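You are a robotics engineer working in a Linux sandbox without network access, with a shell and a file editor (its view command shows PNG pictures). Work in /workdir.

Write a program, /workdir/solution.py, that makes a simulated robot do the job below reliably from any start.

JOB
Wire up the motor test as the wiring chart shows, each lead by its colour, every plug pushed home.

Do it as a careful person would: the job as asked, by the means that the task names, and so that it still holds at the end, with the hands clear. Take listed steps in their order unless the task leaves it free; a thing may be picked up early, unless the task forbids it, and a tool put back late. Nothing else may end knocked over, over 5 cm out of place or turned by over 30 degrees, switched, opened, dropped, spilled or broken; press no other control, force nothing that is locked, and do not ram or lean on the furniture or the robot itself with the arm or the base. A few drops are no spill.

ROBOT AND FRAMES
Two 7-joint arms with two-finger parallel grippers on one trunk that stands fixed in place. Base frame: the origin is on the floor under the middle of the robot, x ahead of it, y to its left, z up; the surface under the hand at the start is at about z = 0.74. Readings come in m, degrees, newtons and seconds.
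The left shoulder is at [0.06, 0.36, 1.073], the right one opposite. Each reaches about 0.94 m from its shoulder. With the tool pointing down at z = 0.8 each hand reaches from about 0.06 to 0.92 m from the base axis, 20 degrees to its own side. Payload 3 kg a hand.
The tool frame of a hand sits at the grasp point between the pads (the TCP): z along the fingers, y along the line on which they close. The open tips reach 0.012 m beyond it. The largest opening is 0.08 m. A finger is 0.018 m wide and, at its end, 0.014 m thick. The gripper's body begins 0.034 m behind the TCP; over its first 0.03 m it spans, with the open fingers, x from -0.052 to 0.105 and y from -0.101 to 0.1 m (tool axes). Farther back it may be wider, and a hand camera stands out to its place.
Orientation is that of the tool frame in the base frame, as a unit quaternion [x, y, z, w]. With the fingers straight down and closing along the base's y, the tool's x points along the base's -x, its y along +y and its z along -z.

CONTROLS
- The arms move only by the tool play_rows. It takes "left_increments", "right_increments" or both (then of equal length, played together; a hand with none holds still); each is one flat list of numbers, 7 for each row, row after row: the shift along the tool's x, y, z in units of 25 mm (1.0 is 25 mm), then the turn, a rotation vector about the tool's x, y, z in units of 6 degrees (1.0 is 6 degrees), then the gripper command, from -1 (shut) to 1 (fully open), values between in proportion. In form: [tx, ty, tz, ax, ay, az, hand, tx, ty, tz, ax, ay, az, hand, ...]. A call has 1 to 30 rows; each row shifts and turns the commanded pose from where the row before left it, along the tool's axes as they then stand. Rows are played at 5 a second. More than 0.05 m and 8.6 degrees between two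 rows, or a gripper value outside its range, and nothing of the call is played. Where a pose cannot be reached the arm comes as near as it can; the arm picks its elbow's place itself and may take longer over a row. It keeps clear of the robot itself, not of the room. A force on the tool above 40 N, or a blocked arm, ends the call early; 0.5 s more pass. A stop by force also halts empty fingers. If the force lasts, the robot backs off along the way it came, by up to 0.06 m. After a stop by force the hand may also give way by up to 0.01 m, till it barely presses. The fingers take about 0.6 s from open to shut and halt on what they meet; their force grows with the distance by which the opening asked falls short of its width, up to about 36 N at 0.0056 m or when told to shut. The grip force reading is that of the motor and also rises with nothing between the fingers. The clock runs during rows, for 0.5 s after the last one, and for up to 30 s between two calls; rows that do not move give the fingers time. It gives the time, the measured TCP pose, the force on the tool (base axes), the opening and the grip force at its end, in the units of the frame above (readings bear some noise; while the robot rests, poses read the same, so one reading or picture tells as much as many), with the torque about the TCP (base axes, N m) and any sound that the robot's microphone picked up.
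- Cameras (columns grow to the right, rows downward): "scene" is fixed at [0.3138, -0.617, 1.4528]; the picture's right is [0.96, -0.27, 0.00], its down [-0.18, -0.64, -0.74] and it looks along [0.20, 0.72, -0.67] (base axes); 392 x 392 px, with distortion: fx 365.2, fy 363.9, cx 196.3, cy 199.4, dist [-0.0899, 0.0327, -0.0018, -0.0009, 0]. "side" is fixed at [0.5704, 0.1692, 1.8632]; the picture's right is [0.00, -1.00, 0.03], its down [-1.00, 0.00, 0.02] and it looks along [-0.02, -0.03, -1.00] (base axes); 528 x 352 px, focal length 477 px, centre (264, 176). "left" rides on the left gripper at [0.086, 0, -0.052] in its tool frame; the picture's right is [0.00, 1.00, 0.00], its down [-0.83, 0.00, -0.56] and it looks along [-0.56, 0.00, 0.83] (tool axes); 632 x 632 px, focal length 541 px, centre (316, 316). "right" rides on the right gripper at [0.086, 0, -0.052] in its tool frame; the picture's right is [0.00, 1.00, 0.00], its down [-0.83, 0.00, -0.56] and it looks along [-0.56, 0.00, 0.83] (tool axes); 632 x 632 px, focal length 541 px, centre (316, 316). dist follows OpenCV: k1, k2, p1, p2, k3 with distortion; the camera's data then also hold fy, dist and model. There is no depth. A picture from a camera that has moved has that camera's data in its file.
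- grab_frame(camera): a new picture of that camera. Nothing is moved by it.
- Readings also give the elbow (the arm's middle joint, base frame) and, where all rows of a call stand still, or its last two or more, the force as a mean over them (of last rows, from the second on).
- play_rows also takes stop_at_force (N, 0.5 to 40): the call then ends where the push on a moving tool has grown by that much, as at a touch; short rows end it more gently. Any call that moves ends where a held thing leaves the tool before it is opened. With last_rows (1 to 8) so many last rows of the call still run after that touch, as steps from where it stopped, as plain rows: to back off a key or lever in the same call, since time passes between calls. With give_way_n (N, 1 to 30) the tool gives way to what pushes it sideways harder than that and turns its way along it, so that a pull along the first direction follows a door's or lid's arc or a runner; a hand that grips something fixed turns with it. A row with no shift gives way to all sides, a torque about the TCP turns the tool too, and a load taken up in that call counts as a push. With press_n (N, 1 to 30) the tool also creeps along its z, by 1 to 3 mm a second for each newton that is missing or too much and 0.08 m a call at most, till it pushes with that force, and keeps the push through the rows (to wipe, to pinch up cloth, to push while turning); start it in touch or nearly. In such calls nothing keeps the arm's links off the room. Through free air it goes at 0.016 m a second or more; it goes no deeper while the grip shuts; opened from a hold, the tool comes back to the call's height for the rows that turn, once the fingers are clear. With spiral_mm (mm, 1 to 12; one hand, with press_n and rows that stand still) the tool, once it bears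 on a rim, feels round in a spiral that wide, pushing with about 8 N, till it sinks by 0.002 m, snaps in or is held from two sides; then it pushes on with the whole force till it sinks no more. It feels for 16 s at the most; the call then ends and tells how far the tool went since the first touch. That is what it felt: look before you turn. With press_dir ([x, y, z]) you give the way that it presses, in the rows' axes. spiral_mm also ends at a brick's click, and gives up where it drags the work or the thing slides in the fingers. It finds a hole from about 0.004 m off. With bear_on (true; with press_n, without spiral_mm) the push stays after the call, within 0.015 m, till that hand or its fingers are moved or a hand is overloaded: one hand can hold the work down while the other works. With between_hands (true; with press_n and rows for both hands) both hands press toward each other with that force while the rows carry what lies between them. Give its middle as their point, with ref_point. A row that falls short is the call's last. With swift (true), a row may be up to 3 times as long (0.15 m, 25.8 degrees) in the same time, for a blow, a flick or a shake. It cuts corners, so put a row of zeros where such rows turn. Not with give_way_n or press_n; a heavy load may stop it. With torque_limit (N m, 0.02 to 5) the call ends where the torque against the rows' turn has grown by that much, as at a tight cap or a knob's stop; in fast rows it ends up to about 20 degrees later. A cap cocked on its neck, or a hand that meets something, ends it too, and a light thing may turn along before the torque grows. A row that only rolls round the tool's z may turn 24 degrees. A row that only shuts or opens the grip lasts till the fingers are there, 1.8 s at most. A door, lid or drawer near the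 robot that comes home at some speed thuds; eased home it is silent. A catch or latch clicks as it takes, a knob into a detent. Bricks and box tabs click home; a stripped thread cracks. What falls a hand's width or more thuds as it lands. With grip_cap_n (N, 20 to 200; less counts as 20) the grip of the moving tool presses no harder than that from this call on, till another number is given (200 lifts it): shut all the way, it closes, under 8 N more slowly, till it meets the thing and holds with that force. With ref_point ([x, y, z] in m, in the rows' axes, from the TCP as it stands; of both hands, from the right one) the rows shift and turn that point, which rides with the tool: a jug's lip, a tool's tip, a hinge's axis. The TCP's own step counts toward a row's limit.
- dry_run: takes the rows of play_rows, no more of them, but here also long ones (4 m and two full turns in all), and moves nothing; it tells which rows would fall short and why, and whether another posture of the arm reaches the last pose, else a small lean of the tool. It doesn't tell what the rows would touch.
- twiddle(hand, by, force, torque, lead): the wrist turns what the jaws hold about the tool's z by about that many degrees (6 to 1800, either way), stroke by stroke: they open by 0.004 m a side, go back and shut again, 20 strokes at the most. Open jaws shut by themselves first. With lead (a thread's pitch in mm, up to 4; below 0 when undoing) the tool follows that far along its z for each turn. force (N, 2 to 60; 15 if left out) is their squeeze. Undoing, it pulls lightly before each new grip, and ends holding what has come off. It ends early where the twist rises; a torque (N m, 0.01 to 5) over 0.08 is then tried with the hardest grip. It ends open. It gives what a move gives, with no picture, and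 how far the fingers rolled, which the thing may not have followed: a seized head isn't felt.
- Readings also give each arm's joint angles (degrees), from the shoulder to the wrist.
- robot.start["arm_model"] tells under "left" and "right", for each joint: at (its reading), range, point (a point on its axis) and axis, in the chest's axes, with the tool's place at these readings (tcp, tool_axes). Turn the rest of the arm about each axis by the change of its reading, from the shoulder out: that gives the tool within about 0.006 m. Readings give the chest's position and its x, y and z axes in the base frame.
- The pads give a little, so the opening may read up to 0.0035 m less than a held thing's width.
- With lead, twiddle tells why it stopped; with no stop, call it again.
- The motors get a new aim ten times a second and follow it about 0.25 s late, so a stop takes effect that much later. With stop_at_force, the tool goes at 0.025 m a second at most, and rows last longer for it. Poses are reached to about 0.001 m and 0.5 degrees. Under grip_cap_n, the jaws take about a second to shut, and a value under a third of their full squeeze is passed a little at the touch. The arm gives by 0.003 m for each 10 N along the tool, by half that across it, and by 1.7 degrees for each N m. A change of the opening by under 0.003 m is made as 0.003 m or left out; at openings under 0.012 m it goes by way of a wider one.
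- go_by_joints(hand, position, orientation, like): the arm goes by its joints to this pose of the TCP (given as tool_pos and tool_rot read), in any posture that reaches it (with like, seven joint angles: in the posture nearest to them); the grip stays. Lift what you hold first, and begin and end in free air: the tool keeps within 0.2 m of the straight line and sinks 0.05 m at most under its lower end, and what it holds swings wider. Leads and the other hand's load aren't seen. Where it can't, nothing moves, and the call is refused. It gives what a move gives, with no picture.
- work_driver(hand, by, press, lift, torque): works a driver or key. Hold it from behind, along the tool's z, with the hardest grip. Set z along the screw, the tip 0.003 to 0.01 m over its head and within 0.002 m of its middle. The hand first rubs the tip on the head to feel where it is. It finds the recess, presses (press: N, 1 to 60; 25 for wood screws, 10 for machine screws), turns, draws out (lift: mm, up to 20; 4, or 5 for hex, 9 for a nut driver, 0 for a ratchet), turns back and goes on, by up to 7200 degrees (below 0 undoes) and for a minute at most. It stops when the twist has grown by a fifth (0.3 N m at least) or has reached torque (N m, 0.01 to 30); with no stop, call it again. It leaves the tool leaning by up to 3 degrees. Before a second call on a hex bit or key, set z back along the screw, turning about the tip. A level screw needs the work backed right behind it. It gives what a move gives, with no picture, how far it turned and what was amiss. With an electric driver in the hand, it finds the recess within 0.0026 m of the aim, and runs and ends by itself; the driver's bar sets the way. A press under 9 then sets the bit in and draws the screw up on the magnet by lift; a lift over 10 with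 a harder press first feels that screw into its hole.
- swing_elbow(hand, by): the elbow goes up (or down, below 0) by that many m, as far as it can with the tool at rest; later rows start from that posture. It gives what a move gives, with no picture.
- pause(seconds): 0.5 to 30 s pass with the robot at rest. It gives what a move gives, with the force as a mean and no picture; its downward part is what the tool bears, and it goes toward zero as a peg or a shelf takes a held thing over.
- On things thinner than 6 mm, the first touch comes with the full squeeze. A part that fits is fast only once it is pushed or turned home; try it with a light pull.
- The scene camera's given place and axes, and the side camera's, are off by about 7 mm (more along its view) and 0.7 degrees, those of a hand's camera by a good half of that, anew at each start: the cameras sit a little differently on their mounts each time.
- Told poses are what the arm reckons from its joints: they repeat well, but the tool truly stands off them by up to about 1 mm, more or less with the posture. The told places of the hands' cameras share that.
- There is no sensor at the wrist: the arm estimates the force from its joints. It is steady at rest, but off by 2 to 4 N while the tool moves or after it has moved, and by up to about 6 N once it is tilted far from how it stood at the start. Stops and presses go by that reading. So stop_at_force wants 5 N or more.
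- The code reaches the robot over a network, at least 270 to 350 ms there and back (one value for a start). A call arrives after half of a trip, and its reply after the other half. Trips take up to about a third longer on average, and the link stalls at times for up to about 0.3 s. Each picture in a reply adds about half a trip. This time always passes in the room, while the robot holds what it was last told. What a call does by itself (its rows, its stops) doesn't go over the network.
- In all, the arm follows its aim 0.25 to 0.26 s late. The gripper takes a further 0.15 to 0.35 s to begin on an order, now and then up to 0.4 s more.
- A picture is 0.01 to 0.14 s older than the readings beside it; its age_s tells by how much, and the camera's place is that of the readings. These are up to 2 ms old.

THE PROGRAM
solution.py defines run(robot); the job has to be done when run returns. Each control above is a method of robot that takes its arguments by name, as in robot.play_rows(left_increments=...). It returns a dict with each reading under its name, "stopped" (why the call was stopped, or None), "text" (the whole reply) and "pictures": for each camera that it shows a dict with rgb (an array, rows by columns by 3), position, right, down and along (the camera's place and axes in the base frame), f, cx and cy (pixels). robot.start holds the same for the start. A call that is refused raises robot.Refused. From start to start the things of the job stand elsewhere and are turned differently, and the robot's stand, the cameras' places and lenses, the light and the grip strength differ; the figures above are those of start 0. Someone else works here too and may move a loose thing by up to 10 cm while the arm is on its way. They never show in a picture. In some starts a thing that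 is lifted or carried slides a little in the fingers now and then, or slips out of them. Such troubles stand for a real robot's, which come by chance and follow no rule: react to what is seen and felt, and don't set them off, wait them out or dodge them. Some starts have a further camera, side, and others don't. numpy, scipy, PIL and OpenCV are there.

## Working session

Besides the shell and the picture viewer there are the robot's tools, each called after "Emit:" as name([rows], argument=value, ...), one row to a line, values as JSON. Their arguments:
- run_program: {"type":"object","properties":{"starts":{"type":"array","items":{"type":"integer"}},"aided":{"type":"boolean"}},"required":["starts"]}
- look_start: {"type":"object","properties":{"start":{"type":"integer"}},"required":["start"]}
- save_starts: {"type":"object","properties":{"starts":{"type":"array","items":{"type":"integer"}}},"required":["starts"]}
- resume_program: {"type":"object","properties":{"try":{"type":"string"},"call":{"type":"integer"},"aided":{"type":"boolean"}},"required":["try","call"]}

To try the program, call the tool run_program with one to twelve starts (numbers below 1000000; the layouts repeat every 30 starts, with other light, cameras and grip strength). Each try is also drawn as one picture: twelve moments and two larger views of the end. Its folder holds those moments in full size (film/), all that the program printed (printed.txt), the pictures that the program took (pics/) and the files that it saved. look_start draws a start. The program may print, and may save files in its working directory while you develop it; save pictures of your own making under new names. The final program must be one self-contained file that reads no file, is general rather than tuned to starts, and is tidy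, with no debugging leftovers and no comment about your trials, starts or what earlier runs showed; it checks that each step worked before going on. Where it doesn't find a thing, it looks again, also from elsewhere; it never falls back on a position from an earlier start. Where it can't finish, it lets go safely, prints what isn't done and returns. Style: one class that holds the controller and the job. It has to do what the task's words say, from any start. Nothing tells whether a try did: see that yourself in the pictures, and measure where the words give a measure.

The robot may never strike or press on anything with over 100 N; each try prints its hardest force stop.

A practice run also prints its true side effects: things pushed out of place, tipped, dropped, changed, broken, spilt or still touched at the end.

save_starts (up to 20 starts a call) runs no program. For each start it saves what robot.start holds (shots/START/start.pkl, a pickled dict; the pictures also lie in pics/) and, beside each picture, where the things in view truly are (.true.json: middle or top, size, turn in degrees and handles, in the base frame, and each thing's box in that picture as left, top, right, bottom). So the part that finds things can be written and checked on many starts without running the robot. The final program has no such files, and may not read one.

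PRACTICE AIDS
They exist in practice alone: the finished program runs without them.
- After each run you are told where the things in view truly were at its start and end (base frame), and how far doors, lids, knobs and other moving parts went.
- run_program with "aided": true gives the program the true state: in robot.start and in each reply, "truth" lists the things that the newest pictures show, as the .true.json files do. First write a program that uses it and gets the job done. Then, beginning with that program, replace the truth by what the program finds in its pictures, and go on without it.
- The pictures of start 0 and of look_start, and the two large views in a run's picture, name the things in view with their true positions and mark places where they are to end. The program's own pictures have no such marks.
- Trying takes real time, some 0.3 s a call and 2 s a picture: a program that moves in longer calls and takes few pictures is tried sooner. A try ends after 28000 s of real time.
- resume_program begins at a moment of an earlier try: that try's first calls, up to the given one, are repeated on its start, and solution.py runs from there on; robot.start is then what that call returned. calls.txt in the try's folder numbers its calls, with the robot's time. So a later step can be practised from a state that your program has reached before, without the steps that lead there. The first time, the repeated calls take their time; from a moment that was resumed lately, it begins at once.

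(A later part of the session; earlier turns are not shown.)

```bash
cd /workdir; sed -n 401,770p src/d_job.py; cat src/z_dev.py
```

```text
    def put_down(self, hand):
        """Lays the held plug on open table, its back toward the lead's other end, and lets it go."""
        held = self.held[hand]
        anchor = self.anchor(held.colour)
        anchor = self.place(hand) if anchor is None else anchor
        spot = self.free_spot(hand, held.colour, anchor, self.open_sockets(held.colour))
        low, high = self.yaw_range(hand, spot)
        yaw = self.wrist_yaw(hand, bearing(anchor - spot) + 180 * (held.axis[0] < -0.5))
        yaw = SIDE[hand] * np.clip(SIDE[hand] * yaw, low + 10, high - 10)
        depth = max(0.012, *(held.front[2] + held.axis[2] * length + radius
                             for length, radius in ((PIN, 0.002), (0, RADIUS), (-0.042, 0.004))))
        self.visit(hand, goal([*spot[:2], TABLE + depth + 0.04], (yaw, 0, 0)))
        self.creep(hand, goal([*spot[:2], TABLE + depth + 0.002], (yaw, 0, 0)))
        del self.held[hand]
        self.laid[held.colour] = spot
        self.used_spots[held.colour].append(spot)
        self.set_fingers(hand, 0.026)
        self.rise(hand, 0.87)

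    # ------------------------------------------------------------------ turning a plug in the hand

    def held_plug(self, hand):
        held, axes = self.held[hand], self.axes(hand)
        return Thing(colour=held.colour, front=self.place(hand) + axes @ held.front, axis=axes @ held.axis)

    def slant(self, hand):
        """The angle from the fingers to the held plug, counted toward the camera."""
        return bearing(self.held[hand].axis[::-2])

    def sits_well(self, hand):
        """Whether the held plug points along the fingers and stands out as far as it should."""
        held = self.held[hand]
        return (abs(self.slant(hand)) < 18 and abs(held.front[2] - PROUD) < 0.007
                and abs(self.middle(held)[0]) < 0.006)

    def refit(self, view, plug, leeway):
        """Corrects the place of a plug that is between a hand's fingers, if its face shows clearly."""
        side = view.tool_axes[:, 1]
        fit = self.fit_plug(view, plug, np.column_stack([plug.axis, side, np.cross(plug.axis, side)]), leeway)
        best = fit if fit.face > 0.45 else plug  #D
        note("held", "score %.2f sides %.2f face %.2f" % (getattr(plug, "score", 0), fit.sides, fit.face), "front", ((best.front - view.tool) @ view.tool_axes * 1000).round(1), "slant %.1f" % np.degrees(np.arctan2(*(best.axis @ view.tool_axes)[::2])), "TRUE", [((np.array(c) - view.tool) @ view.tool_axes * 1000).round(1).tolist() + [y, t] for c, y, t in true_plugs(plug.colour) if span(c, view.tool) < 0.05 and abs(c[2] - view.tool[2]) < 0.04])  #D
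        return fit if fit.face > 0.45 else plug

    def sight_held(self, hand):
        """Looks how the held plug sits between the pads by now; gives the view."""
        view, plug = self.look(hand), self.held_plug(hand)
        found = self.find_held(view, plug, range(-100, 101, 5))
        self.note_held(hand, self.refit(view, found if found.score > 1.3 else plug, (1, 1, 1, 0.1, 0.3)))
        return view

    def note_held(self, hand, plug):
        axes = self.axes(hand)
        self.held[hand] = Thing(colour=plug.colour, front=(plug.front - self.place(hand)) @ axes,
                                axis=unit(plug.axis @ axes * [1, 0, 1]))

    def turn_plug(self, hand, where, across=False):
        """Has the other hand hold the pin while this one takes the barrel from behind, or across."""
        helper, yaw, clearance = OTHER[hand], 90 * SIDE[hand], 0.0046

        def pointing(plug):
            return bearing([-plug.axis[2], plug.axis[1] * -SIDE[hand]]) % 360

        def at_pin(plug, back):
            attitude = (yaw, 0, pointing(plug) - 200)
            return goal(plug.front + plug.axis * clearance - tool_axes(attitude)[:, 2] * (0.012 + back), attitude,
                        0.026, 0.045 if back else 0.02)

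        wanted = Thing(front=where, axis=tool_axes((yaw, 0, 125))[:, 2])
        for _ in range(4):
            slant = self.slant(hand)
            if not -25 < slant < 108:
                raise Setback(f"the {self.held[hand].colour} plug lay the wrong way in the fingers")
            attitude = (yaw, 0, np.clip(125 - slant, 25, 125))
            self.carry(hand, [goal(where - tool_axes(attitude) @ self.held[hand].front, attitude, step=0.03)],
                       {helper: [at_pin(wanted, 0.2)]})
            self.sight_held(hand)
            plug = self.held_plug(hand)
            if abs(self.slant(hand) - slant) < 10:
                self.must_move({helper: [at_pin(plug, 0.03), at_pin(plug, 0)]})
                width = self.set_fingers(helper, 0)
                if 0.0012 < width < 0.0045:
                    break
                clearance += 0.0013 if width > 0.0045 else -0.001
                self.set_fingers(helper, 0.026)
                self.move({helper: [at_pin(plug, 0.12)]})
        else:
            raise Setback(f"the pin of the {plug.colour} plug was missed")
        try:
            self.set_fingers(hand, 0.03)
            attitude = (yaw, 0, pointing(plug) - 90 * across)
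            grip = np.array([BARREL / 2, 0, 0.008] if across else [0, 0, PROUD])
            self.must_move({hand: [goal(plug.front - tool_axes(attitude) @ grip, attitude)]})
            plug = self.refit(self.look(hand), plug, (2, 1.5, 1.5, 0.2, 2))
            self.note_held(hand, plug)
            if np.abs(self.held[hand].front - grip).max() > 0.0015:
                self.must_move({hand: [goal(plug.front - tool_axes(attitude) @ grip, attitude)]})
                self.note_held(hand, plug)
        finally:
            width = self.set_fingers(hand, 0)
            self.set_fingers(helper, 0.026)
            self.move({helper: [at_pin(plug, 0.06)]})
        if not 0.009 < width < 0.0128:
            raise Setback(f"the {plug.colour} plug was not taken over")
        self.carry(hand, [goal(self.place(hand), (yaw / 2, 0, 0))], {helper: [self.parking(helper)]})

    # ------------------------------------------------------------------ plugging in

    def tip_in_hand(self, hand):
        """The tip of the held pin in the tool's axes; pictures show it too far along the line of sight."""
        held = self.held[hand]
        return held.front + held.axis * PIN + self.tip_error[hand] * np.array([0.7, 0, -1])

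    def tip(self, hand):
        return self.place(hand) + self.axes(hand) @ self.tip_in_hand(hand)

    def over(self, hand, hole, height, yaw, step=0.045):
        """The goal in which the held plug stands upright with its tip this high over the hole."""
        attitude = (yaw, 0, -self.slant(hand))
        return goal(hole + UP * height - tool_axes(attitude) @ self.tip_in_hand(hand), attitude, step=step)

    def sight_socket(self, hand, name, yaw, lift):
        """Looks at a socket from above, or from beside where it glares; gives its hole and the view."""
        hole = self.socket(name)
        for shift in ((0, 0, 0), (0, 0.04, 0), (0, -0.04, 0), (0.04, 0, 0.02)):
            self.carry(hand, lift + [self.over(hand, hole + turned(yaw) @ shift, 0.065, yaw, 0.03)])
            view, lift = self.sight_held(hand), []
            found, clearness = self.find_ring(view, hole, 0.016)
            note("ring", ((found - hole) * 1000).round(1), "%.2f" % clearness)  #D
            if not self.sits_well(hand):
                raise Slid(f"the {self.held[hand].colour} plug slid in the fingers")
            if clearness > (0.08 if name in self.doubted and span(found, hole) < 0.006 else 0.14):
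                self.boxes[name.split()[0]].place += found - hole
                self.surveyed = self.surveyed and span(found, hole) < 0.008
                return found, view
        self.doubted.add(name)
        self.surveyed = False
        raise Setback(f"the socket {name} was not where it had been")

    def line_up(self, hand, name, yaw):
        """Clears a socket of cables and brings the pin close over it; gives the place of its hole."""
        high, lift = self.over(hand, self.socket(name), 0.97 - PROUD - PIN - self.socket(name)[2], yaw), []
        if self.twists(hand, high):
            self.swing_to(hand, high)
        for length in (0.014, 0.02, 0.026, None):
            hole, view = self.sight_socket(hand, name, yaw, lift)
            way = self.cable_over(view, hole, self.laid)
            if way is None or length is None:
                break
            lift = self.sweep(hand, hole, yaw, way, length)
        self.carry(hand, [self.over(hand, hole, 0.04, yaw, 0.03), self.over(hand, hole, 0.014, yaw, 0.02)])
        closer, clearness = self.find_ring(self.sight_held(hand), hole, 0.004)
        note("ring", ((closer - hole) * 1000).round(1), "%.2f" % clearness)  #D
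        if not self.sits_well(hand):
            raise Slid(f"the {self.held[hand].colour} plug slid in the fingers")
        return closer if clearness > 0.08 else hole

    def sweep(self, hand, hole, yaw, way, length):
        """Pushes a cable off a socket with the held plug's pin; gives the goals that lift it again."""
        def room(way):
            end = self.over(hand, hole + way * length, 0, yaw)
            return self.gap(self.hand_points(end.place, end.attitude, 0.012)).min()

        way = way if room(way) > min(0.002, room(-way)) else -way
        start, end = hole - way * 0.011, hole + way * length
        note("sweep", way, length, room(way))  #D
        self.carry(hand, [self.over(hand, start, 0.04, yaw, 0.03), self.over(hand, start, 0.012, yaw, 0.02)])
        self.move({hand: [self.over(hand, start, 0.0005, yaw, 0.004), self.over(hand, end, 0.0005, yaw, 0.004)]},
                  stop_at_force=8)
        return [self.over(hand, end - way * 0.003, 0.01, yaw, 0.005), self.over(hand, end, 0.04, yaw, 0.03)]

    def insert(self, hand, name):
        """Presses the held plug into a socket and lets go of it there."""
        colour = self.held[hand].colour
        yaw = self.plugging_yaw(hand, name, self.anchor(colour))
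        note("insert", name, hand, "yaw", yaw)  #D
        hole = self.line_up(hand, name, yaw)
        for mouth in self.feel_for(hand, hole, yaw):
            snapped, stayed = self.press(hand, 26)
            if snapped and stayed:
                self.tip_error[hand] += 0.4 * np.clip(hole[2] - PIN - self.tip(hand)[2], -0.002, 0.002)
                break
            if snapped or self.tip(hand)[2] < mouth[2] - 0.0065:
                if not self.ease_home(hand, mouth, yaw, snapped):
                    self.stuck.add(name)
                break
        else:
            raise Slid(f"the {colour} plug did not find the socket {name}")
        note("home", name, name not in self.stuck, ((self.tip(hand) - hole) @ tool_axes((yaw, 0, 0)) * 1000).round(1), "tip_error %.1f" % (1000 * self.tip_error[hand]))  #D
        self.home[name] = colour
        del self.held[hand]
        self.set_fingers(hand, 0.024)
        self.move({hand: [goal(self.place(hand) + UP * 0.03, self.attitude(hand), step=0.015),
                          goal([*self.place(hand)[:2], 0.99], self.attitude(hand))]})

    def feel_for(self, hand, hole, yaw):
        """Pecks round a hole with the pin; yields the place of its mouth whenever the pin sinks in.

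        The picture tells the tip's place only along a slanting line of sight, so the height of a
        touch beside the hole also tells how far beside it was.
        """
        sight = self.axes(hand) @ (self.tip_in_hand(hand) - CAMERA_PLACE)
        slant = sight * [1, 1, 0] / -sight[2]
        ahead = unit(slant)
        aside = np.cross(UP, ahead)
        touches = []
        for forth, side in ((0, 0), (0, 0), (1.3, 0), (-1.3, 0), (0, 1.4), (0, -1.4), (2.6, 0), (-2.6, 0),
                            (1.3, 1.4), (-1.3, -1.4), (1.3, -1.4), (-1.3, 1.4)):
            late = min(touches, default=0)
            mouth = hole + (forth * ahead + side * aside) / 1000 + 0.7 * late * slant - UP * late
            for _ in range(2):
                self.carry(hand, [self.over(hand, mouth, 0.003, yaw, 0.005)])
                if span(self.tip(hand), mouth) < 0.0006:
                    break
            stroke = (mouth - UP * 0.0055 - self.tip(hand)) @ self.axes(hand)
            start = self.tip(hand)  #D
            depth = 0
            for stroke in (stroke, 0.003 * unit(stroke), 0.003 * unit(stroke)):
                ran = self.play({hand: [self.row(hand, stroke / 2)] * 2}, 1)
                before, depth = depth, mouth[2] - self.tip(hand)[2]
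                note("peck", (forth, side), "start", ((start - mouth) * 1000).round(1), "end", ((self.tip(hand) - mouth) * 1000).round(1), "depth %.1f" % ((depth + late) * 1000), "F", self.force(hand))  #D
                if not (ran and max(0.0018, before + 0.0005) < depth < 0.0047):
                    break
            if ran and depth >= 0.0047:
                yield mouth
            touches.append(min(depth + late, 0.002))
            self.play({hand: [self.row(hand, 0.013 * UP @ self.axes(hand))]})
            if min(touches) < -0.005:
                return

    def press(self, hand, push):
        """Pushes the held plug down and eases off; tells whether it snapped, and whether it stayed down.

        Under load the arm gives way outward, which would cock the plug, so the push leans inward.
        """
        outward = heading(bearing(self.place(hand) - self.shoulder(hand)))
        way = (unit(-UP - 0.22 * outward) @ self.axes(hand)).tolist()
        ran = self.play({hand: [self.row(hand)] * 8}, press_n=push, press_dir=way)
        snapped, deepest = "snap" in str(self.state.get("heard")), self.place(hand)[2]
        note("press", push, snapped, self.tip(hand), "F", self.force(hand), "w", self.width(hand))  #D
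        self.play({hand: [self.row(hand)] * 4}, press_n=4, press_dir=way)
        note("rise %.2f" % (1000 * (self.place(hand)[2] - deepest)), "SPRANG" * bool(self.place(hand)[2] >= deepest + 0.0003), self.state.get("heard"))  #D
        return snapped, not ran or self.place(hand)[2] < deepest + 0.0003

    def ease_home(self, hand, mouth, yaw, snapped):
        """Lets a plug that binds in its socket right itself, takes it anew and presses again."""
        for _ in range(3):
            standing = Thing(colour=self.held[hand].colour, axis=-UP,
                             front=np.append(mouth[:2], self.held_plug(hand).front[2]))
            self.set_fingers(hand, 0.018)
            standing = self.refit(self.look(hand), standing, (2, 1.5, 1, 2, 2))
            self.move({hand: [goal(standing.front + UP * PROUD, (yaw, 0, 0))]})
            if self.set_fingers(hand, 0) < 0.007:
                raise Setback(f"the {standing.colour} plug fell out of its socket")
            self.note_held(hand, standing)
            heard, stayed = self.press(hand, 30)
            snapped = snapped or heard
            if snapped and stayed:
                return True
        return False

    # ------------------------------------------------------------------ the job

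    def wire(self, colour):
        """Brings one loose plug of this colour into a socket, or to where it is easier to take."""
        sockets, grasp = self.open_sockets(colour), self.pick(colour)
        hand = grasp.hand
        name = min(sockets, key=lambda n: (not self.reaches(hand, self.socket(n)),
                                           n in BACK_ROW, span(self.socket(n), self.shoulder(hand))))
        if len(sockets) == 2:
            where = self.lay_out(hand, self.socket(name), [n for n in sockets if n != name or not grasp.direct])
        else:
            where = self.turning_place(hand, self.anchor(colour) + [-0.15, -0.04 * SIDE[hand], 0])
        if grasp.snag:
            self.sight_held(hand)
        if not grasp.direct:
            return self.put_down(hand)
        for _ in range(3):
            if not self.sits_well(hand):
                self.turn_plug(hand, where)
            try:
                return self.insert(hand, name)
            except Setback as setback:
                note("SLID", setback)  #D
                trouble = setback
            if hand not in self.held:
                raise trouble
            self.untwist(hand)
            if not isinstance(trouble, Slid):
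                break
        # Let go upright, a plug may stay hanging on a pad by its cable.
        self.surveyed = False
        self.turn_plug(hand, where, across=True)
        raise trouble

    def recover(self):
        """Lays down what is held and lifts the hands."""
        for hand in SIDE:
            if hand in self.held and self.width(hand) < 0.007:
                del self.held[hand]
            if hand not in self.held:
                self.opening[hand] = max(self.opening[hand], 0.024)
            self.rise(hand, 0.95)
        for hand in list(self.held):
            self.put_down(hand)

    def next_lead(self, vain):
        """Chooses the next lead; a troublesome one waits.

        One that is under the stand is freed first. Then come the front sockets, as cables fall toward the robot.
        """
        leads = [colour for colour in LEADS if self.open_sockets(colour) and vain[colour] < 12]
        return min(leads, default=None, key=lambda colour: (
            vain[colour] // 6, len(self.open_sockets(colour)), not self.under_stand(colour),
            sum(name in BACK_ROW for name in self.chart[colour]), span(*map(self.socket, self.chart[colour]))))

    def check_seated(self):
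        """Looks at every seated plug, and takes those that are gone off the list."""
        self.survey()
        note("seated", {name: round(max(self.stands_at(view, self.socket(name), c) for view in self.overview), 2) for name, c in self.home.items()})  #D
        gone = [name for name, colour in self.home.items()
                if all(self.stands_at(view, self.socket(name), colour) < 0.45 for view in self.overview)]
        for name in gone:
            del self.home[name]
            self.stuck.discard(name)
        return not gone

    def work(self):
        """Wires lead after lead; after setbacks it takes a new look at the table."""
        vain, setbacks = dict.fromkeys([None, *LEADS], 0), 0
        while vain[None] < 5:
            colour, seated = None, len(self.home)
            try:
                self.recover()
                if not self.surveyed:
                    self.survey()
                colour = self.next_lead(vain)
                if setbacks >= DEV_SETBACKS or self.state["clock"] > 1900:  #D
                    self.check_seated()  #D
                    break  #D
                if colour:
                    note("=====", colour, self.open_sockets(colour))  #D
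                    self.wire(colour)
                elif self.check_seated():
                    break
            except (Setback, ValueError) as setback:
                note("SETBACK", setback, "" if isinstance(setback, Setback) else __import__("traceback").format_exc())  #D
                setbacks += 1
                self.surveyed = self.surveyed and setbacks % 3 > 0
            vain[colour] += len(self.home) <= seated
        self.finish()

    def finish(self):
        """Lets go, takes the hands clear and says how far the job got."""
        for step in (self.recover, self.clear_hands):
            try:
                step()
            except (Setback, ValueError) as setback:
                print(f"While clearing up: {setback}.")
        undone = ([f"no {colour} plug in {name}" for colour in self.chart for name in self.open_sockets(colour)]
                  + [f"the plug in {name} may not be home" for name in sorted(self.stuck)])
        if not self.chart:
            undone = ["nothing is wired, as the boxes or the chart could not be made out"]
        print("Not done: " + "; ".join(undone) + "." if undone else "All plugs are home as the chart shows.")
import os, pickle, time, builtins  #D
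np.set_printoptions(precision=4, suppress=True, linewidth=250)  #D
_LOG = open("log.txt", "a") if "/runs/" in os.getcwd() else None  #D
_TAPE = [None]  #D
def note(*a):  #D
    t = _TAPE[0]  #D
    s = " ".join(str(x) for x in a).replace("array", "").replace("np.float64", "").replace("np.float32", "")  #D
    builtins.print(("%3d %4.0f " % (t.n, t.clock) if t else "") + s, file=_LOG, flush=True)  #D
class Tape:  #D
    def __init__(s, robot, replay=None, upto=0):  #D
        s.r, s.n, s.clock, s.upto, s.truth = robot, 0, 0, upto, None  #D
        s.Refused = robot.Refused if robot else KeyError  #D
        s.old = []  #D
        if replay:  #D
            f = open(replay + "/tape.pkl", "rb")  #D
            try:  #D
                while len(s.old) <= upto: s.old.append(pickle.load(f))  #D
            except EOFError: pass  #D
        s.out = open("tape.pkl", "wb") if robot else None  #D
        s.start = s.keep("start", {}, None if replay else robot.start)  #D
        _TAPE[0] = s  #D
    def keep(s, name, kw, reply):  #D
        if reply is None:  #D
            name0, kw, packed = s.old[s.n]  #D
            assert name0 == name, (s.n, name0, name)  #D
            reply = packed if isinstance(packed, str) else dict(packed, pictures={k: dict(p, rgb=cv2.imdecode(p["rgb"], 1)) for k, p in packed.get("pictures", {}).items()})  #D
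        else:  #D
            packed = reply if isinstance(reply, str) else dict(reply, pictures={k: dict(p, rgb=cv2.imencode(".png", p["rgb"])[1]) for k, p in (reply.get("pictures") or {}).items()})  #D
        if s.out: pickle.dump((name, kw, packed), s.out); s.out.flush()  #D
        if isinstance(reply, str): raise s.Refused(reply)  #D
        s.clock = reply.get("clock", s.clock) or s.clock; s.truth = reply.get("truth", s.truth)  #D
        return reply  #D
    def __getattr__(s, name):  #D
        def call(**kw):  #D
            s.n += 1  #D
            if s.n <= s.upto and s.n < len(s.old): return s.keep(name, kw, None)  #D
            if s.r is None: raise SystemExit("end of tape")  #D
            try: reply = getattr(s.r, name)(**kw)  #D
            except s.Refused as e: reply = str(e)  #D
            return s.keep(name, kw, reply)  #D
        return call  #D
def true_plugs(colour):  #D
    t = _TAPE[0]  #D
    return [(x["centre"], x["yaw"] - 90, x["tilt"]) for x in (t and t.truth or []) if x["name"] == colour + " plug"]  #D
DEV_SETBACKS = 6  #D
```

```bash
cd /workdir; cat src/c_vision.py
```

```text
    # ------------------------------------------------------------------ seeing

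    def snapshot(self, hand):
        picture = self.robot.grab_frame(camera=hand)["pictures"][hand]
        return Thing(hand=hand, rgb=picture["rgb"].astype("f4"), focal=picture["f"],
                     centre=np.array([picture["cx"], picture["cy"]]) - 0.5,
                     place=np.array(picture["position"], float),
                     axes=np.array([picture[key] for key in ("right", "down", "along")], float).T,
                     tool=self.place(hand), tool_axes=self.axes(hand), width=self.width(hand))

    def calibrate(self, shots):
        """Finds a hand camera's colour cast, and from the pads' edges its true place on the hand."""
        shot = shots[0]
        grey = blur(np.mean([np.log(s.rgb.mean(2) + 20) for s in shots], 0), 1.3)
        across, down = cv2.Sobel(grey, cv2.CV_32F, 1, 0) / 8, cv2.Sobel(grey, cv2.CV_32F, 0, 1) / 8
        half, edges = np.mean([s.width for s in shots]) / 2, []
        for side in (-1, 1):
            for start, end, slope in (((0.009, 0.0092, -0.0055), (0.009, 0.0092, 0.0065), side * across),
                                      ((0.007, 0.00815, -0.0065), (-0.007, 0.00815, -0.0065), side * across),
                                      ((0.009, 0.002, 0.0084), (0.009, 0.008, 0.0084), -0.5 * down)):
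                points = (np.linspace(start, end, 10) + [0, half, 0]) * [1, side, 1]
                edges.append(((points @ shot.tool_axes.T + shot.tool - shot.place) @ shot.axes, slope))

        def match(shifts, roll=0.0):
            total = 0
            for points, slope in edges:
                local = (points - shifts[:, None]) @ turned(roll)
                found = sample(slope, local[..., :2] / local[..., 2:] * shot.focal + shot.centre)
                total = total + np.sqrt(np.maximum(found.mean(1), 1e-4))
            return total / len(edges)

        shifts = np.concatenate([lattice(np.arange(-0.012, 0.012, 0.0003), np.arange(-0.013, 0.013, 0.0004),
                                         depth).reshape(-1, 3) for depth in np.arange(-0.018, 0.018, 0.0007)])
        first = np.append(shifts[match(shifts).argmax()] * 1000, 0)
        best = minimize(lambda x: -match(x[None, :3] / 1000, x[3])[0], first, method="Nelder-Mead",
                        options=dict(initial_simplex=np.vstack([first, first + 0.3 * np.eye(4)]),
                                     xatol=0.01, fatol=1e-6))
        table = np.median(np.concatenate([s.rgb[20:300:4, ::4].reshape(-1, 3) for s in shots]), 0)
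        gain = WOOD_RGB / table
        gain /= gain.mean()
        note("calibrate", shot.hand, best.x.round(2), round(-best.fun, 2), gain.round(2), table)  #D
        return Thing(shift=best.x[:3] / 1000, roll=best.x[3], gain=gain.astype("f4"),
                     level=float(table @ gain + 18), quality=-best.fun)

    def develop(self, shot):
        """Adds the true camera pose, chroma and brightness, and a mask of the own fingers."""
        camera = self.cameras[shot.hand]
        view = Thing(**vars(shot))
        view.place, view.axes = shot.place + shot.axes @ camera.shift, shot.axes @ turned(camera.roll)
        view.rgb = shot.rgb * camera.gain + 6
        soft = blur(view.rgb, 0.7)
        total = soft.sum(2)
        chroma = -np.diff(soft, axis=2) / total[..., None]
        wooden = np.linalg.norm(chroma - WOOD, axis=2) < 0.035
        level = np.median(total[wooden]) if wooden.mean() > 0.15 else 0.8 * camera.level
        view.tones = np.dstack([chroma, np.log(total / level)]).astype("f4")
        view.free = np.ones(total.shape, "f4")
        for side in (-1, 1):
            corners = np.array([(x, side * (shot.width / 2 + y), z) for x in (-0.0095, 0.0095) for y, z in (
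                (-0.0005, 0.011), (0.013, 0.011), (-0.0005, -0.008), (0.018, -0.008), (0.012, -0.034),
                (0.036, -0.034))]) @ shot.tool_axes.T + shot.tool
            cv2.fillConvexPoly(view.free, cv2.convexHull(pixels(view, corners).astype("i4")), 0.0)
        view.shares = {}
        return view

    def look(self, hand):
        return self.develop(self.snapshot(hand))

    @staticmethod
    def share(view, colour):
        """How much each pixel looks like a lead of this colour, from 0 to 1."""
        if colour not in view.shares:
            way = np.array(LEADS[colour]) - WOOD
            length = np.linalg.norm(way)
            offset = view.tones[..., :2] - WOOD
            along, beside = offset @ way / length ** 2, offset @ [-way[1], way[0]] / length
            if colour == "black":
                dark = -view.tones[..., 2]
                share = (np.clip(2 * dark + 1.6 * np.minimum(along, 1) - 1.2, 0, 1) * np.clip(along / 0.3, 0, 1)
                         * np.clip(4 * dark - 0.4, 0, 1) * np.clip(4.4 - 2 * along, 0, 1))
            else:
                share = np.clip((along - 0.3) / 0.4, 0, 1)
            share *= np.exp(-0.5 * (beside / 0.07) ** 2)
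            view.shares[colour] = share.astype("f4")
        return view.shares[colour]

    @staticmethod
    def find_ring(view, guess, reach=0.006):
        """The middle of the socket ring near the guess, and how clear it is."""
        circle = np.array([heading(angle) for angle in range(0, 360, 12)])
        rings = np.array([0.0012, 0.0027, 0.0044, 0.0082, 0.0108])[:, None, None] * circle
        tones = view.tones * np.float32([1, 1, 0.15])
        centre = np.array(guess, float)
        if sample(view.free, pixels(view, centre)) < 0.99:
            return centre, 0.0
        for radius, pitch in ((reach, 0.0005), (0.0006, 0.0001)):
            steps = np.arange(-radius, radius + 1e-9, pitch)
            centres = (lattice(steps, steps) + centre).reshape(-1, 3)
            where = pixels(view, centres[:, None, None] + rings)
            seen = sample(tones, where)
            valid = sample(view.free, where[:, 4]) > 0.99

            def typical(values):
                return np.sort(values * valid, 1)[:, 5:24].mean(1)

            step = seen[:, 3] - seen[:, 4]
            outline = typical(np.einsum("nkc,nc->nk", step, unit(np.median(step, 1))))
            hole, rim, face = seen[:, 0, :, 2], seen[:, 1, :, 2], seen[:, 2, :, 2]
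            core = np.maximum(typical(rim - np.maximum(hole, face)), 0.5 * typical(face - hole))
            score = outline + np.maximum(core, 0)
            centre = centres[score.argmax()]
        return centre, float(score.max())

    def cable_over(self, view, hole, colours):
        """The way from a hole to the cable that crosses its socket, if one does."""
        circle = np.array([heading(angle) for angle in range(0, 360, 5)])
        chords = []
        for colour in colours:
            share = sample(self.share(view, colour), pixels(view, hole + np.multiply.outer((0.012, 0.0135), circle)))
            ridge = share.mean(0) - np.maximum(np.roll(share, 5, 1), np.roll(share, -5, 1)).mean(0)
            first = ridge.argmax()
            second = np.where(circle @ circle[first] < 0.5, ridge, 0).argmax()
            offset = 0.0127 * np.linalg.norm(circle[first] + circle[second]) / 2
            if ridge[second] > 0.15: note("   ridge", colour, ridge[first].round(2), ridge[second].round(2), offset.round(4))  #D
            if ridge[second] > 0.35 and offset < 0.009:
                way = unit(np.cross(circle[first] - circle[second], UP))
                chords.append((offset, way if way @ circle[first] > 0 else -way))
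                note("cable", colour, "offset %.1f" % (offset * 1000), ridge[first].round(2), ridge[second].round(2))  #D
        return min(chords, key=lambda chord: chord[0])[1] if chords else None

    def socket(self, name):
        box, label = name.split()
        return self.on_box(self.boxes[box], *BOXES[box]["sockets"][label][:2])

    @staticmethod
    def on_box(box, x, y):
        return box.place + turned(box.yaw) @ [x, y, 0]

    def match_box(self, name, views):
        """Matches a painted plan of the box to the views, then sets it by its socket rings."""
        model, pitch = BOXES[name], 0.002
        x0, x1, y0, y1 = model["body"]
        rim = 0.02 if name == "stand" else -0.004
        plan = lattice(np.arange(x0 - rim, x1 + rim + pitch, pitch), np.arange(y0 - rim, y1 + rim + pitch, pitch))
        weights = np.float32([1, 1, 0.02 if name == "stand" else 0.08])
        tone = {key: np.float32([a, b, np.log(c)]) * weights for key, (a, b, c) in PAINTS.items()}
        painted = np.where(within(plan, (x0 - 0.004, x1, y0, y1))[..., None], tone[model["paint"]], tone["wood"])
        for paint, area in model["marks"]:
            painted[within(plan, area)] = tone[paint]
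        for x, y, paint in model["sockets"].values():
            painted[np.linalg.norm(plan - [x, y, 0], axis=2) < 0.0095] = tone[paint]
        painted = blur(painted, 0.8)

        steps, middle = np.arange(-0.44, 0.44, pitch), np.array([0.63, 0.05, model["top"]])
        mosaic, cover = 0, 1e-6
        for view in views:
            where = pixels(view, lattice(steps, steps) + middle)
            glare = sample(blur(view.tones[..., 2], 5), where)
            weight = 1e4 * (sample(view.free, where) * np.exp(
                -((where - view.centre) ** 2).sum(2) / 250 ** 2 - 6 * glare))[..., None]
            tones = view.tones * weights
            for colour in set(self.laid) - {"black", "red", model["paint"]}:
                dyed = (blur(self.share(view, colour), 1.5) > 0.15).astype("u1")
                tones[cv2.morphologyEx(dyed, cv2.MORPH_TOPHAT, np.ones((23, 23))) > 0] = tone[model["paint"]]
            mosaic, cover = mosaic + weight * sample(blur(tones, 1.5), where), cover + weight
        mosaic, guesses = (mosaic / cover).astype("f4"), []
        known = self.boxes.get(name)
        for yaw in np.arange(-60, 61, 3) + known.yaw if known else range(-36, 37, 3):
            image = sample(mosaic, ((lattice(steps, steps) @ turned(yaw).T)[..., 1::-1] - steps[0]) / pitch)
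            score = cv2.matchTemplate(image, painted, cv2.TM_CCOEFF_NORMED)
            mean = cv2.boxFilter(image[..., :2], -1, plan.shape[1::-1], anchor=(0, 0))
            score -= 3 * np.linalg.norm(mean - painted[..., :2].mean((0, 1)), axis=2)[:len(score), :score.shape[1]]
            for i, j in peaks(score, 3, 15):
                place = middle + turned(yaw) @ ([steps[i], steps[j], 0] - plan[0, 0])
                if within(place, WORKTOP) and not (known and span(place, known.place) > 0.2):
                    guesses.append(Thing(name=name, place=place, yaw=yaw, score=float(score[i, j])))
        rivals = []
        for guess in sorted(guesses, key=lambda g: -g.score):
            if len(rivals) < 3 and all(span(guess.place, rival.place) > 0.03 for rival in rivals):
                rivals.append(guess)
        for rival in rivals:
            self.set_by_rings(rival, views)
            rival.score += 0.4 * np.mean(self.signs(rival, views))
        note("box", name, [(r.place[:2].round(3), round(r.yaw), round(r.score, 2)) for r in rivals])  #D
        return [rival for rival in rivals if rival.score > 0.5]

    def signs(self, box, views):
        """How clearly the views show the plug, or else the ring, of each socket of a box, from 0 to 1."""
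        signs = []
        for label, (x, y, _) in BOXES[box.name]["sockets"].items():
            place, colour = self.on_box(box, x, y), self.home.get(f"{box.name} {label}")
            signs.append(max(self.stands_at(view, place, colour) / 0.9 if colour else self.find_ring(view, place)[1] / 0.2
                             for view in views))
        return np.minimum(signs, 1)

    def find_boxes(self, views):
        """Takes the best set of matches in which no two boxes share a place."""
        def matches(name):
            if name not in self.boxes:
                return self.match_box(name, views)
            known, signs = self.boxes[name], self.signs(self.boxes[name], views)
            known.score = 0.3 + 0.4 * signs.mean()
            return [known] if signs.min() > 0.5 else self.match_box(name, views) + [known]

        sets = [boxes for boxes in product(*map(matches, BOXES))
                if all(span(self.on_box(a, 0.03, 0), self.on_box(b, 0.03, 0)) > 0.08
                       for a, b in combinations(boxes, 2))]
        if sets:
            self.boxes = {box.name: box for box in max(sets, key=lambda boxes: sum(b.score for b in boxes))}
        return bool(sets)

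    def set_by_rings(self, box, views):
        """Shifts and turns a box onto the rings of its empty sockets."""
        planned, found = [], []
        for label, (x, y, _) in BOXES[box.name]["sockets"].items():
            if f"{box.name} {label}" not in self.home:
                centre, clearness = max((self.find_ring(view, self.on_box(box, x, y), 0.008) for view in views),
                                        key=lambda ring: ring[1])
                if clearness > 0.07:
                    planned.append([x, y, 0])
                    found.append(centre)
        if len(found) > 1:
            a, b = np.array(planned) - np.mean(planned, 0), np.array(found) - np.mean(found, 0)
            box.yaw = bearing([(a * b).sum(), np.cross(a, b)[:, 2].sum()])
        if found:
            box.place = np.mean(found, 0) - turned(box.yaw) @ np.mean(planned, 0)

    def read_chart(self, view, foot):
        """Pairs the terminals by the colours of their dots on the chart, which leans near foot."""
        size = view.focal / np.linalg.norm(view.place - foot)
        paper = ((np.linalg.norm(view.tones[..., :2] - PAINTS["white"][:2], axis=2) < 0.05)
                 & (view.tones[..., 2] > np.percentile(view.tones[..., 2], 95) - 0.55)).astype("u1")
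        clear = view.free * self.off_solids(view)
        _, labels, stats, _ = cv2.connectedComponentsWithStats(cv2.morphologyEx(
            cv2.morphologyEx(paper * (clear > 0), cv2.MORPH_CLOSE, np.ones((5, 5))),
            cv2.MORPH_OPEN, np.ones((5, 5))))
        if len(stats) < 2:
            return {}
        sheet = np.zeros(paper.shape, "f4")
        cv2.fillConvexPoly(sheet, cv2.convexHull(cv2.findNonZero(
            (labels == 1 + stats[1:, cv2.CC_STAT_AREA].argmax()).astype("u1"))), 1.0)
        steps = np.arange(-16, 17) / size
        radius = np.linalg.norm(lattice(steps, steps), axis=2)
        disc, halo = (radius < 0.0042).astype("f4"), ((radius > 0.008) & (radius < 0.012)).astype("f4")
        around = cv2.filter2D(paper.astype("f4"), -1, halo / halo.sum())
        white = np.median(view.tones[(sheet > 0) & (paper > 0)], 0)
        ink = np.clip((white[2] - 0.6 - view.tones[..., 2]) / 0.4, 0, 1) * (
            np.linalg.norm(view.tones[..., :2] - white[:2], axis=2) < 0.08)
        hues = {colour: unit(np.array(chroma) - white[:2]) for colour, chroma in LEADS.items() if colour != "black"}
        tint = view.tones[..., :2] - white[:2]
        dots = []
        for colour in LEADS:
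            dyed = ink if colour == "black" else np.clip(
                np.linalg.norm(tint, axis=2) / 0.08 - 0.7, 0, 1) * (unit(tint) @ hues[colour] > 0.9)
            score = cv2.filter2D(dyed.astype("f4"), -1, disc / disc.sum()) * np.minimum(around / 0.6, 1)
            score = blur(score * sheet * clear, 1)
            for i, j in peaks(score, 2, int(0.015 * size)):
                dots.append(Thing(colour=colour, score=score[i, j], place=on_plane(
                    view, (j, i), foot, unit(np.array([-1.0, 0.0, 0.6])))))
        note("dots", [(d.colour[:3], round(float(d.score), 2)) for d in dots])  #D
        if min(dot.score for dot in dots) < 0.55:
            return {}

        def misfit(row):
            places = np.array([dot.place for dot in row])
            return np.linalg.svd(places - places.mean(0))[1][1]

        back = sorted(min(combinations(dots, 6), key=misfit), key=lambda dot: -dot.place[1])
        along = unit(back[-1].place - back[0].place)
        front = sorted((dot for dot in dots if all(dot is not b for b in back)), key=lambda dot: dot.place @ along)

        def depth(dot):
            return np.linalg.norm(np.cross(dot.place - back[0].place, along))

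        note('chart', misfit(back), [d.colour[:3] for d in back], [(d.colour[:3], round(depth(d), 3)) for d in front])  #D
        if misfit(back) > 0.022 or min(depth(dot) for dot in front) < 0.02:
            return {}
        order = back + sorted(front[:2], key=depth) + sorted(front[2:4], key=depth) + front[4:]
        names = BACK_ROW + ["stand A", "stand C", "stand B", "stand D", "voltmeter NEG", "voltmeter POS"]
        return {colour: [name for name, dot in zip(names, order) if dot.colour == colour] for colour in LEADS}

    def find_plugs(self, view, colour, ground=TABLE):
        """The plugs of a colour that lie flat on ground of this height, the clearest first."""
        share = self.share(view, colour) * view.free
        steps = np.arange(-0.4, 0.4, 0.0015)
        floor = lattice(steps, steps) + on_plane(view, view.centre, (ground + RADIUS) * UP)
        where = pixels(view, floor)
        image = sample(share, where)
        likely = (blur(image, 2) > 0.5) & (blur(image, 10) < 0.6) & (sample(self.off_solids(view, ground, 0), where) > 0.5)
        middles = floor[likely]
        middles = middles[(self.ground(middles) == ground) & within(middles, WORKTOP)]
        layers = np.dstack([share, np.maximum(share, 0.5 * (1 - view.free))]) - 0.5

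        def mean(layer, xs, ys, angle):
            points = lattice(np.linspace(*xs), [y * side for y in ys for side in (-1, 1)]).reshape(-1, 3)
            return sample(layers, pixels(view, middles[:, None] + points @ turned(angle).T))[..., layer].mean(1) + 0.5

        scores = np.zeros((36, len(middles)))
        for k in range(36 if len(middles) else 0):
            barrel = mean(0, (-0.012, 0.012, 7), (0.001, 0.004), k * 10)
            flanks = mean(1, (-0.017, 0.017, 8), (0.0085, 0.011), k * 10)
            front = mean(1, (0.019, 0.026, 3), (0.003, 0.005), k * 10)
            neck = mean(0, (-0.028, -0.017, 5), (0.001,), k * 10)
            shoulders = mean(1, (-0.031, -0.022, 3), (0.005, 0.0075), k * 10)
            scores[k] = (barrel - flanks) * (1 - 0.8 * front) * (1 - 0.7 * shoulders) * (0.4 + 0.6 * neck)
        plugs = []
        while len(plugs) < 6 and scores.size and scores.max() > 0.3:
            k, n = np.unravel_index(scores.argmax(), scores.shape)
            axis = heading(k * 10)
            guess = Thing(colour=colour, front=middles[n] + axis * BARREL / 2, axis=axis)
            plug = self.fit_plug(view, guess, turned(k * 10), (3, 3, 0.3, 1, 10))
            plug.score = scores[k, n] * (0.6 * plug.sides + 0.4 * plug.face) * (0.4 + 0.3 * sum(self.ends(view, plug)))
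            plug.view, plug.ground = view, ground
            plug.parts = (scores[k, n], *self.ends(view, plug))  #D
            plugs.append(plug)
            scores[:, within((middles - middles[n]) @ turned(k * 10), (-0.028, 0.015, -0.008, 0.008))] = 0
        return sorted((plug for plug in plugs if plug.score > 0.2), key=lambda plug: -plug.score)

    def ends(self, view, plug):
        """How clearly a lying plug has a pin before it and a cable behind it, each from 0 to 1."""
        frame = turned(bearing(plug.axis))
        lengths = np.linspace(0.002, 0.022, 9)[:, None] * [1, 0, 0] + np.array([0, -0.005, 0.005])[:, None, None] * [0, 1, 0]
        tails = np.array([lengths @ turned(180 + bend).T + [-back, shift, -0.002] for bend in range(-120, 121, 6)
                          for back in (0.04, 0.046) for shift in (-0.002, 0, 0.002)])
        where = pixels(view, plug.front + tails @ frame.T)
        if plug.colour == "black":
            seen = -sample(view.tones[..., 2], where) / 0.4
        else:
            seen = sample(self.share(view, plug.colour), where) / 0.6
        ridge = np.where(sample(view.free, where[:, 0]) > 0.5, np.clip(seen[:, 0] - seen[:, 1:].max(1), 0, 1), 0.6)
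        strip = lattice(np.linspace(0.006, 0.012, 5), [-0.0045, -0.001, 0, 0.001, 0.0045])
        tones = sample(view.tones * np.float32([1, 1, 0.15]), pixels(view, plug.front + strip @ frame.T))
        contrast = np.linalg.norm(tones[:, 1:4, None] - tones[:, None, ::4], axis=3).min(2).max(1)
        return float(np.clip(contrast / 0.07, 0, 1).mean()), float(ridge.mean(1).max())

    @staticmethod
    def outline(view, front, axis):
        """Pixels on a plug's outline and their outward normals, for one pose or many."""
        along, radius, angle, end = SPOTS.T[..., None]
        axis = axis[..., None, :]
        centres = front[..., None, :] + along * axis
        ahead = ((view.place - centres) * axis).sum(-1, keepdims=True)
        toward = view.place - centres - ahead * axis
        grazing = np.minimum(radius / np.linalg.norm(toward, axis=-1, keepdims=True), 0.99)
        near = np.where(end == 0, grazing, -np.sign(ahead) * end * np.cos(np.radians(angle)))
        radial = near * unit(toward) + np.sign(angle) * np.sqrt(1 - near ** 2) * np.cross(axis, unit(toward))
        points = centres + radius * radial
        tangent = np.where(end == 0, axis, np.cross(axis, radial))
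        outward = np.where(end == 0, radial, end * axis)
        where = pixels(view, points)
        normal = unit(pixels(view, points + 1e-4 * tangent) - where)[..., ::-1] * [1, -1]
        return where, normal * np.sign(((pixels(view, points + 1e-4 * outward) - where) * normal).sum(-1))[..., None]

    def trace(self, view, colour, where, normal, scope):
        """Moves outline pixels along their normals onto the barrel's edge; tells how sure each is."""
        offsets = np.arange(-scope, scope + 0.01, 0.5)
        normal = normal[:, None]
        line = where[:, None] + offsets[:, None] * normal
        contrast = np.linalg.norm(np.sqrt(sample(view.rgb, line + 1.2 * normal))
                                  - np.sqrt(sample(view.rgb, line - 1.2 * normal)), axis=2)
        share = self.share(view, colour)
        drop = sample(share, line - 3 * normal) - sample(share, line + 3 * normal)
        merit = (np.minimum(contrast, 2 + 0.2 * contrast) * np.clip(drop + 0.1, 0, 0.5)
                 * np.exp(-0.5 * (offsets / scope) ** 2))
        rough = offsets[merit.argmax(1)]
        weight = (contrast * np.exp(-0.5 * ((offsets - rough[:, None]) / 2) ** 2)) ** 4 + 1e-9
        offset = (weight * offsets).sum(1) / weight.sum(1)
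        return where + offset[:, None] * normal[:, 0], np.clip((merit.max(1) - 0.15) / 0.4, 0, 1)

    def fit_plug(self, view, plug, frame, leeway):
        """Fits a barrel to the edges in a view.

        The frame's first axis lies along the plug. The leeway is how far off the guess may be: in
        shifts along the frame's axes (mm), then in turns about its second and third (degrees).
        """
        leeway = np.array(leeway, float)

        def posed(x):
            axis = Rotation.from_rotvec(frame @ [0, x[3], x[4]], degrees=True).apply(plug.axis)
            return plug.front + frame @ x[:3] / 1000 + (axis - plug.axis) * BARREL / 2, axis

        def misses(x):
            return ((self.outline(view, *posed(x))[0] - edges) * normals).sum(1)

        def residuals(x):
            miss = misses(x)
            return np.append(0.85 * trust * np.sign(miss) * np.sqrt(np.log1p(miss ** 2)), x / leeway)

        x = np.zeros(5)
        for scope in (0.004, 0.002, 0.0008):
            where, normals = self.outline(view, *posed(x))
            edges, trust = self.trace(view, plug.colour, where, normals,
                                      2 + scope * view.focal / np.linalg.norm(view.place - plug.front))
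            trust[ON_PIN] = 0
            x = least_squares(residuals, x, x_scale=leeway, max_nfev=15, xtol=1e-3, ftol=1e-3).x
        agree = trust * (np.abs(misses(x)) < 1.5)
        front, axis = posed(x)
        return Thing(colour=plug.colour, front=front, axis=axis,
                     sides=float(agree[PARTS == "sides"].mean()), face=float(agree[PARTS == "face"].mean()))

    def edges(self, view, colour):
        """Edge strength in 16 directions: of the edges that lead out of this colour, and of all."""
        def slopes(image):
            return np.stack([cv2.Sobel(image, cv2.CV_32F, *order) / 8 for order in ((1, 0), (0, 1))], -1)

        light = slopes(np.sqrt(blur(view.rgb, 1)))
        own = slopes(blur(-1.5 * view.tones[..., 2] if colour == "black" else self.share(view, colour), 1.5))
        maps = []
        for angle in np.arange(16) * 22.5:
            across, along = turned(angle).T[:2, :2].astype("f4")
            step = np.maximum(np.linalg.norm(light @ across, axis=2) - 0.7 * np.linalg.norm(light @ along, axis=2), 0)
            strength = 1.25 * step / (step + 0.25)
            maps.append([strength * np.clip(own @ across / -0.04, 0, 1), strength])
        return np.array(maps)

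    def find_held(self, view, plug, turns):
        """Finds a plug between the pads, where it may have slid and turned by one of these angles."""
        side, middle = view.tool_axes[:, 1], self.middle(plug)
        sight = unit(middle - view.place)
        frame = np.array([np.cross(side, sight), sight, side]) / 1000
        sharp = self.edges(view, plug.colour)
        broad = np.array([[cv2.dilate(image, np.ones((5, 7))) for image in pair] for pair in sharp])
        share = blur(self.share(view, plug.colour), 2) - 0.5

        def posed(x):
            axes = Rotation.from_rotvec(x[:, 3:] * side, degrees=True).apply(plug.axis)
            return middle + x[:, :3] @ frame + axes * BARREL / 2, axes

        def merit(x, maps):
            fronts, axes = posed(x)
            where, normal = self.outline(view, fronts, axes)
            way = np.round(np.arctan2(normal[..., 1], normal[..., 0]) * 8 / np.pi).astype(int) % 16
            column, row = np.clip(np.round(where), 0, len(share) - 1).astype(int).transpose(2, 0, 1)
            cosine = axes @ -sight
            sine = np.sqrt(1 - cosine ** 2)
            shown = ~ON_PIN | (np.outer(sine, SPOTS[:, 0] - 0.0005) > -RADIUS * cosine[:, None])
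            seen = maps[way, ON_PIN.astype(int), row, column] * shown
            left, right = np.split((seen - 0.45 * shown)[:, PARTS == "pin"], 2, 1)
            neck, pin = (sample(share, pixels(view, fronts + axes * length)) for length in (-0.04, 0.01))
            shift = x[:, :3] @ frame
            sag = np.abs((np.cross(axes, side) * shift).sum(1))
            return (sum(weight * seen[:, PARTS == part].mean(1)
                        for part, weight in (("sides", 1), ("face", 1.2), ("back", 0.8), ("tip", 0.5)))
                    + 0.06 * sine * (left + right + 2 * np.minimum(left, right)).sum(1) + 0.3 * (neck - pin)
                    - 0.012 * np.minimum(np.abs(x[:, 3]), 20 + 0.2 * np.abs(x[:, 3]))
                    - 30 * np.linalg.norm(shift, axis=1) - 60 * np.minimum(sag, 0.004))

        grid = np.array(list(product(range(-10, 11), (-4, 0, 4), (-1, 0, 1), turns)), float)
        scores, found, chance = merit(grid, broad), [], np.random.default_rng(0)
        for _ in range(4):
            best = grid[scores.argmax()]
            scores[(np.abs(grid - best) < [2.5, 9, 9, 11]).all(1)] = -np.inf
            for spread in (1, 0.6, 0.35, 0.2):
                near = best + chance.normal(size=(200, 4)) * [0.6, 2, 0.5, 3 * (len(turns) > 1)] * spread
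                best = near[np.argsort(merit(near, sharp))[-8:]].mean(0)
            found.append(best)
        fronts, axes = posed(np.array(found))
        scores = merit(np.array(found), sharp)
        return Thing(colour=plug.colour, front=fronts[scores.argmax()], axis=axes[scores.argmax()], score=scores.max())

    def ground(self, points):
        """Height of the table or of the box top under these points."""
        height = np.full(points.shape[:-1], TABLE)
        for name, box in self.boxes.items():
            height[within((points - box.place) @ turned(box.yaw), BOXES[name]["body"])] = BOXES[name]["top"]
        return height

    def off_solids(self, view, ground=TABLE, margin=0.005):
        """Mask of the pixels that show no box or seated plug that rises above this ground."""
        mask = np.ones(view.free.shape, "f4")
        for origin, yaw, (x0, x1, y0, y1), top in self.solids():
            if top > ground:
                corners = np.array(list(product((x0 - margin, x1 + margin), (y0 - margin, y1 + margin), (ground, top))))
                where = pixels(view, corners @ turned(yaw).T + origin * [1, 1, 0])
                cv2.fillConvexPoly(mask, cv2.convexHull(np.clip(where, -1e4, 1e4).astype("i4")), 0.0)
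        return mask

    def stands_at(self, view, place, colour):
        """How much of an upright plug a view shows at this place, from 0 to 1."""
        steps = np.arange(-0.006, 0.0061, 0.002)
        feet = lattice(steps, steps).reshape(-1, 1, 3) + place
        where = pixels(view, feet + np.linspace(0.003, 0.036, 12)[:, None] * UP)
        return float(sample(blur(self.share(view, colour) * view.free, 2), where).mean(1).max())
```

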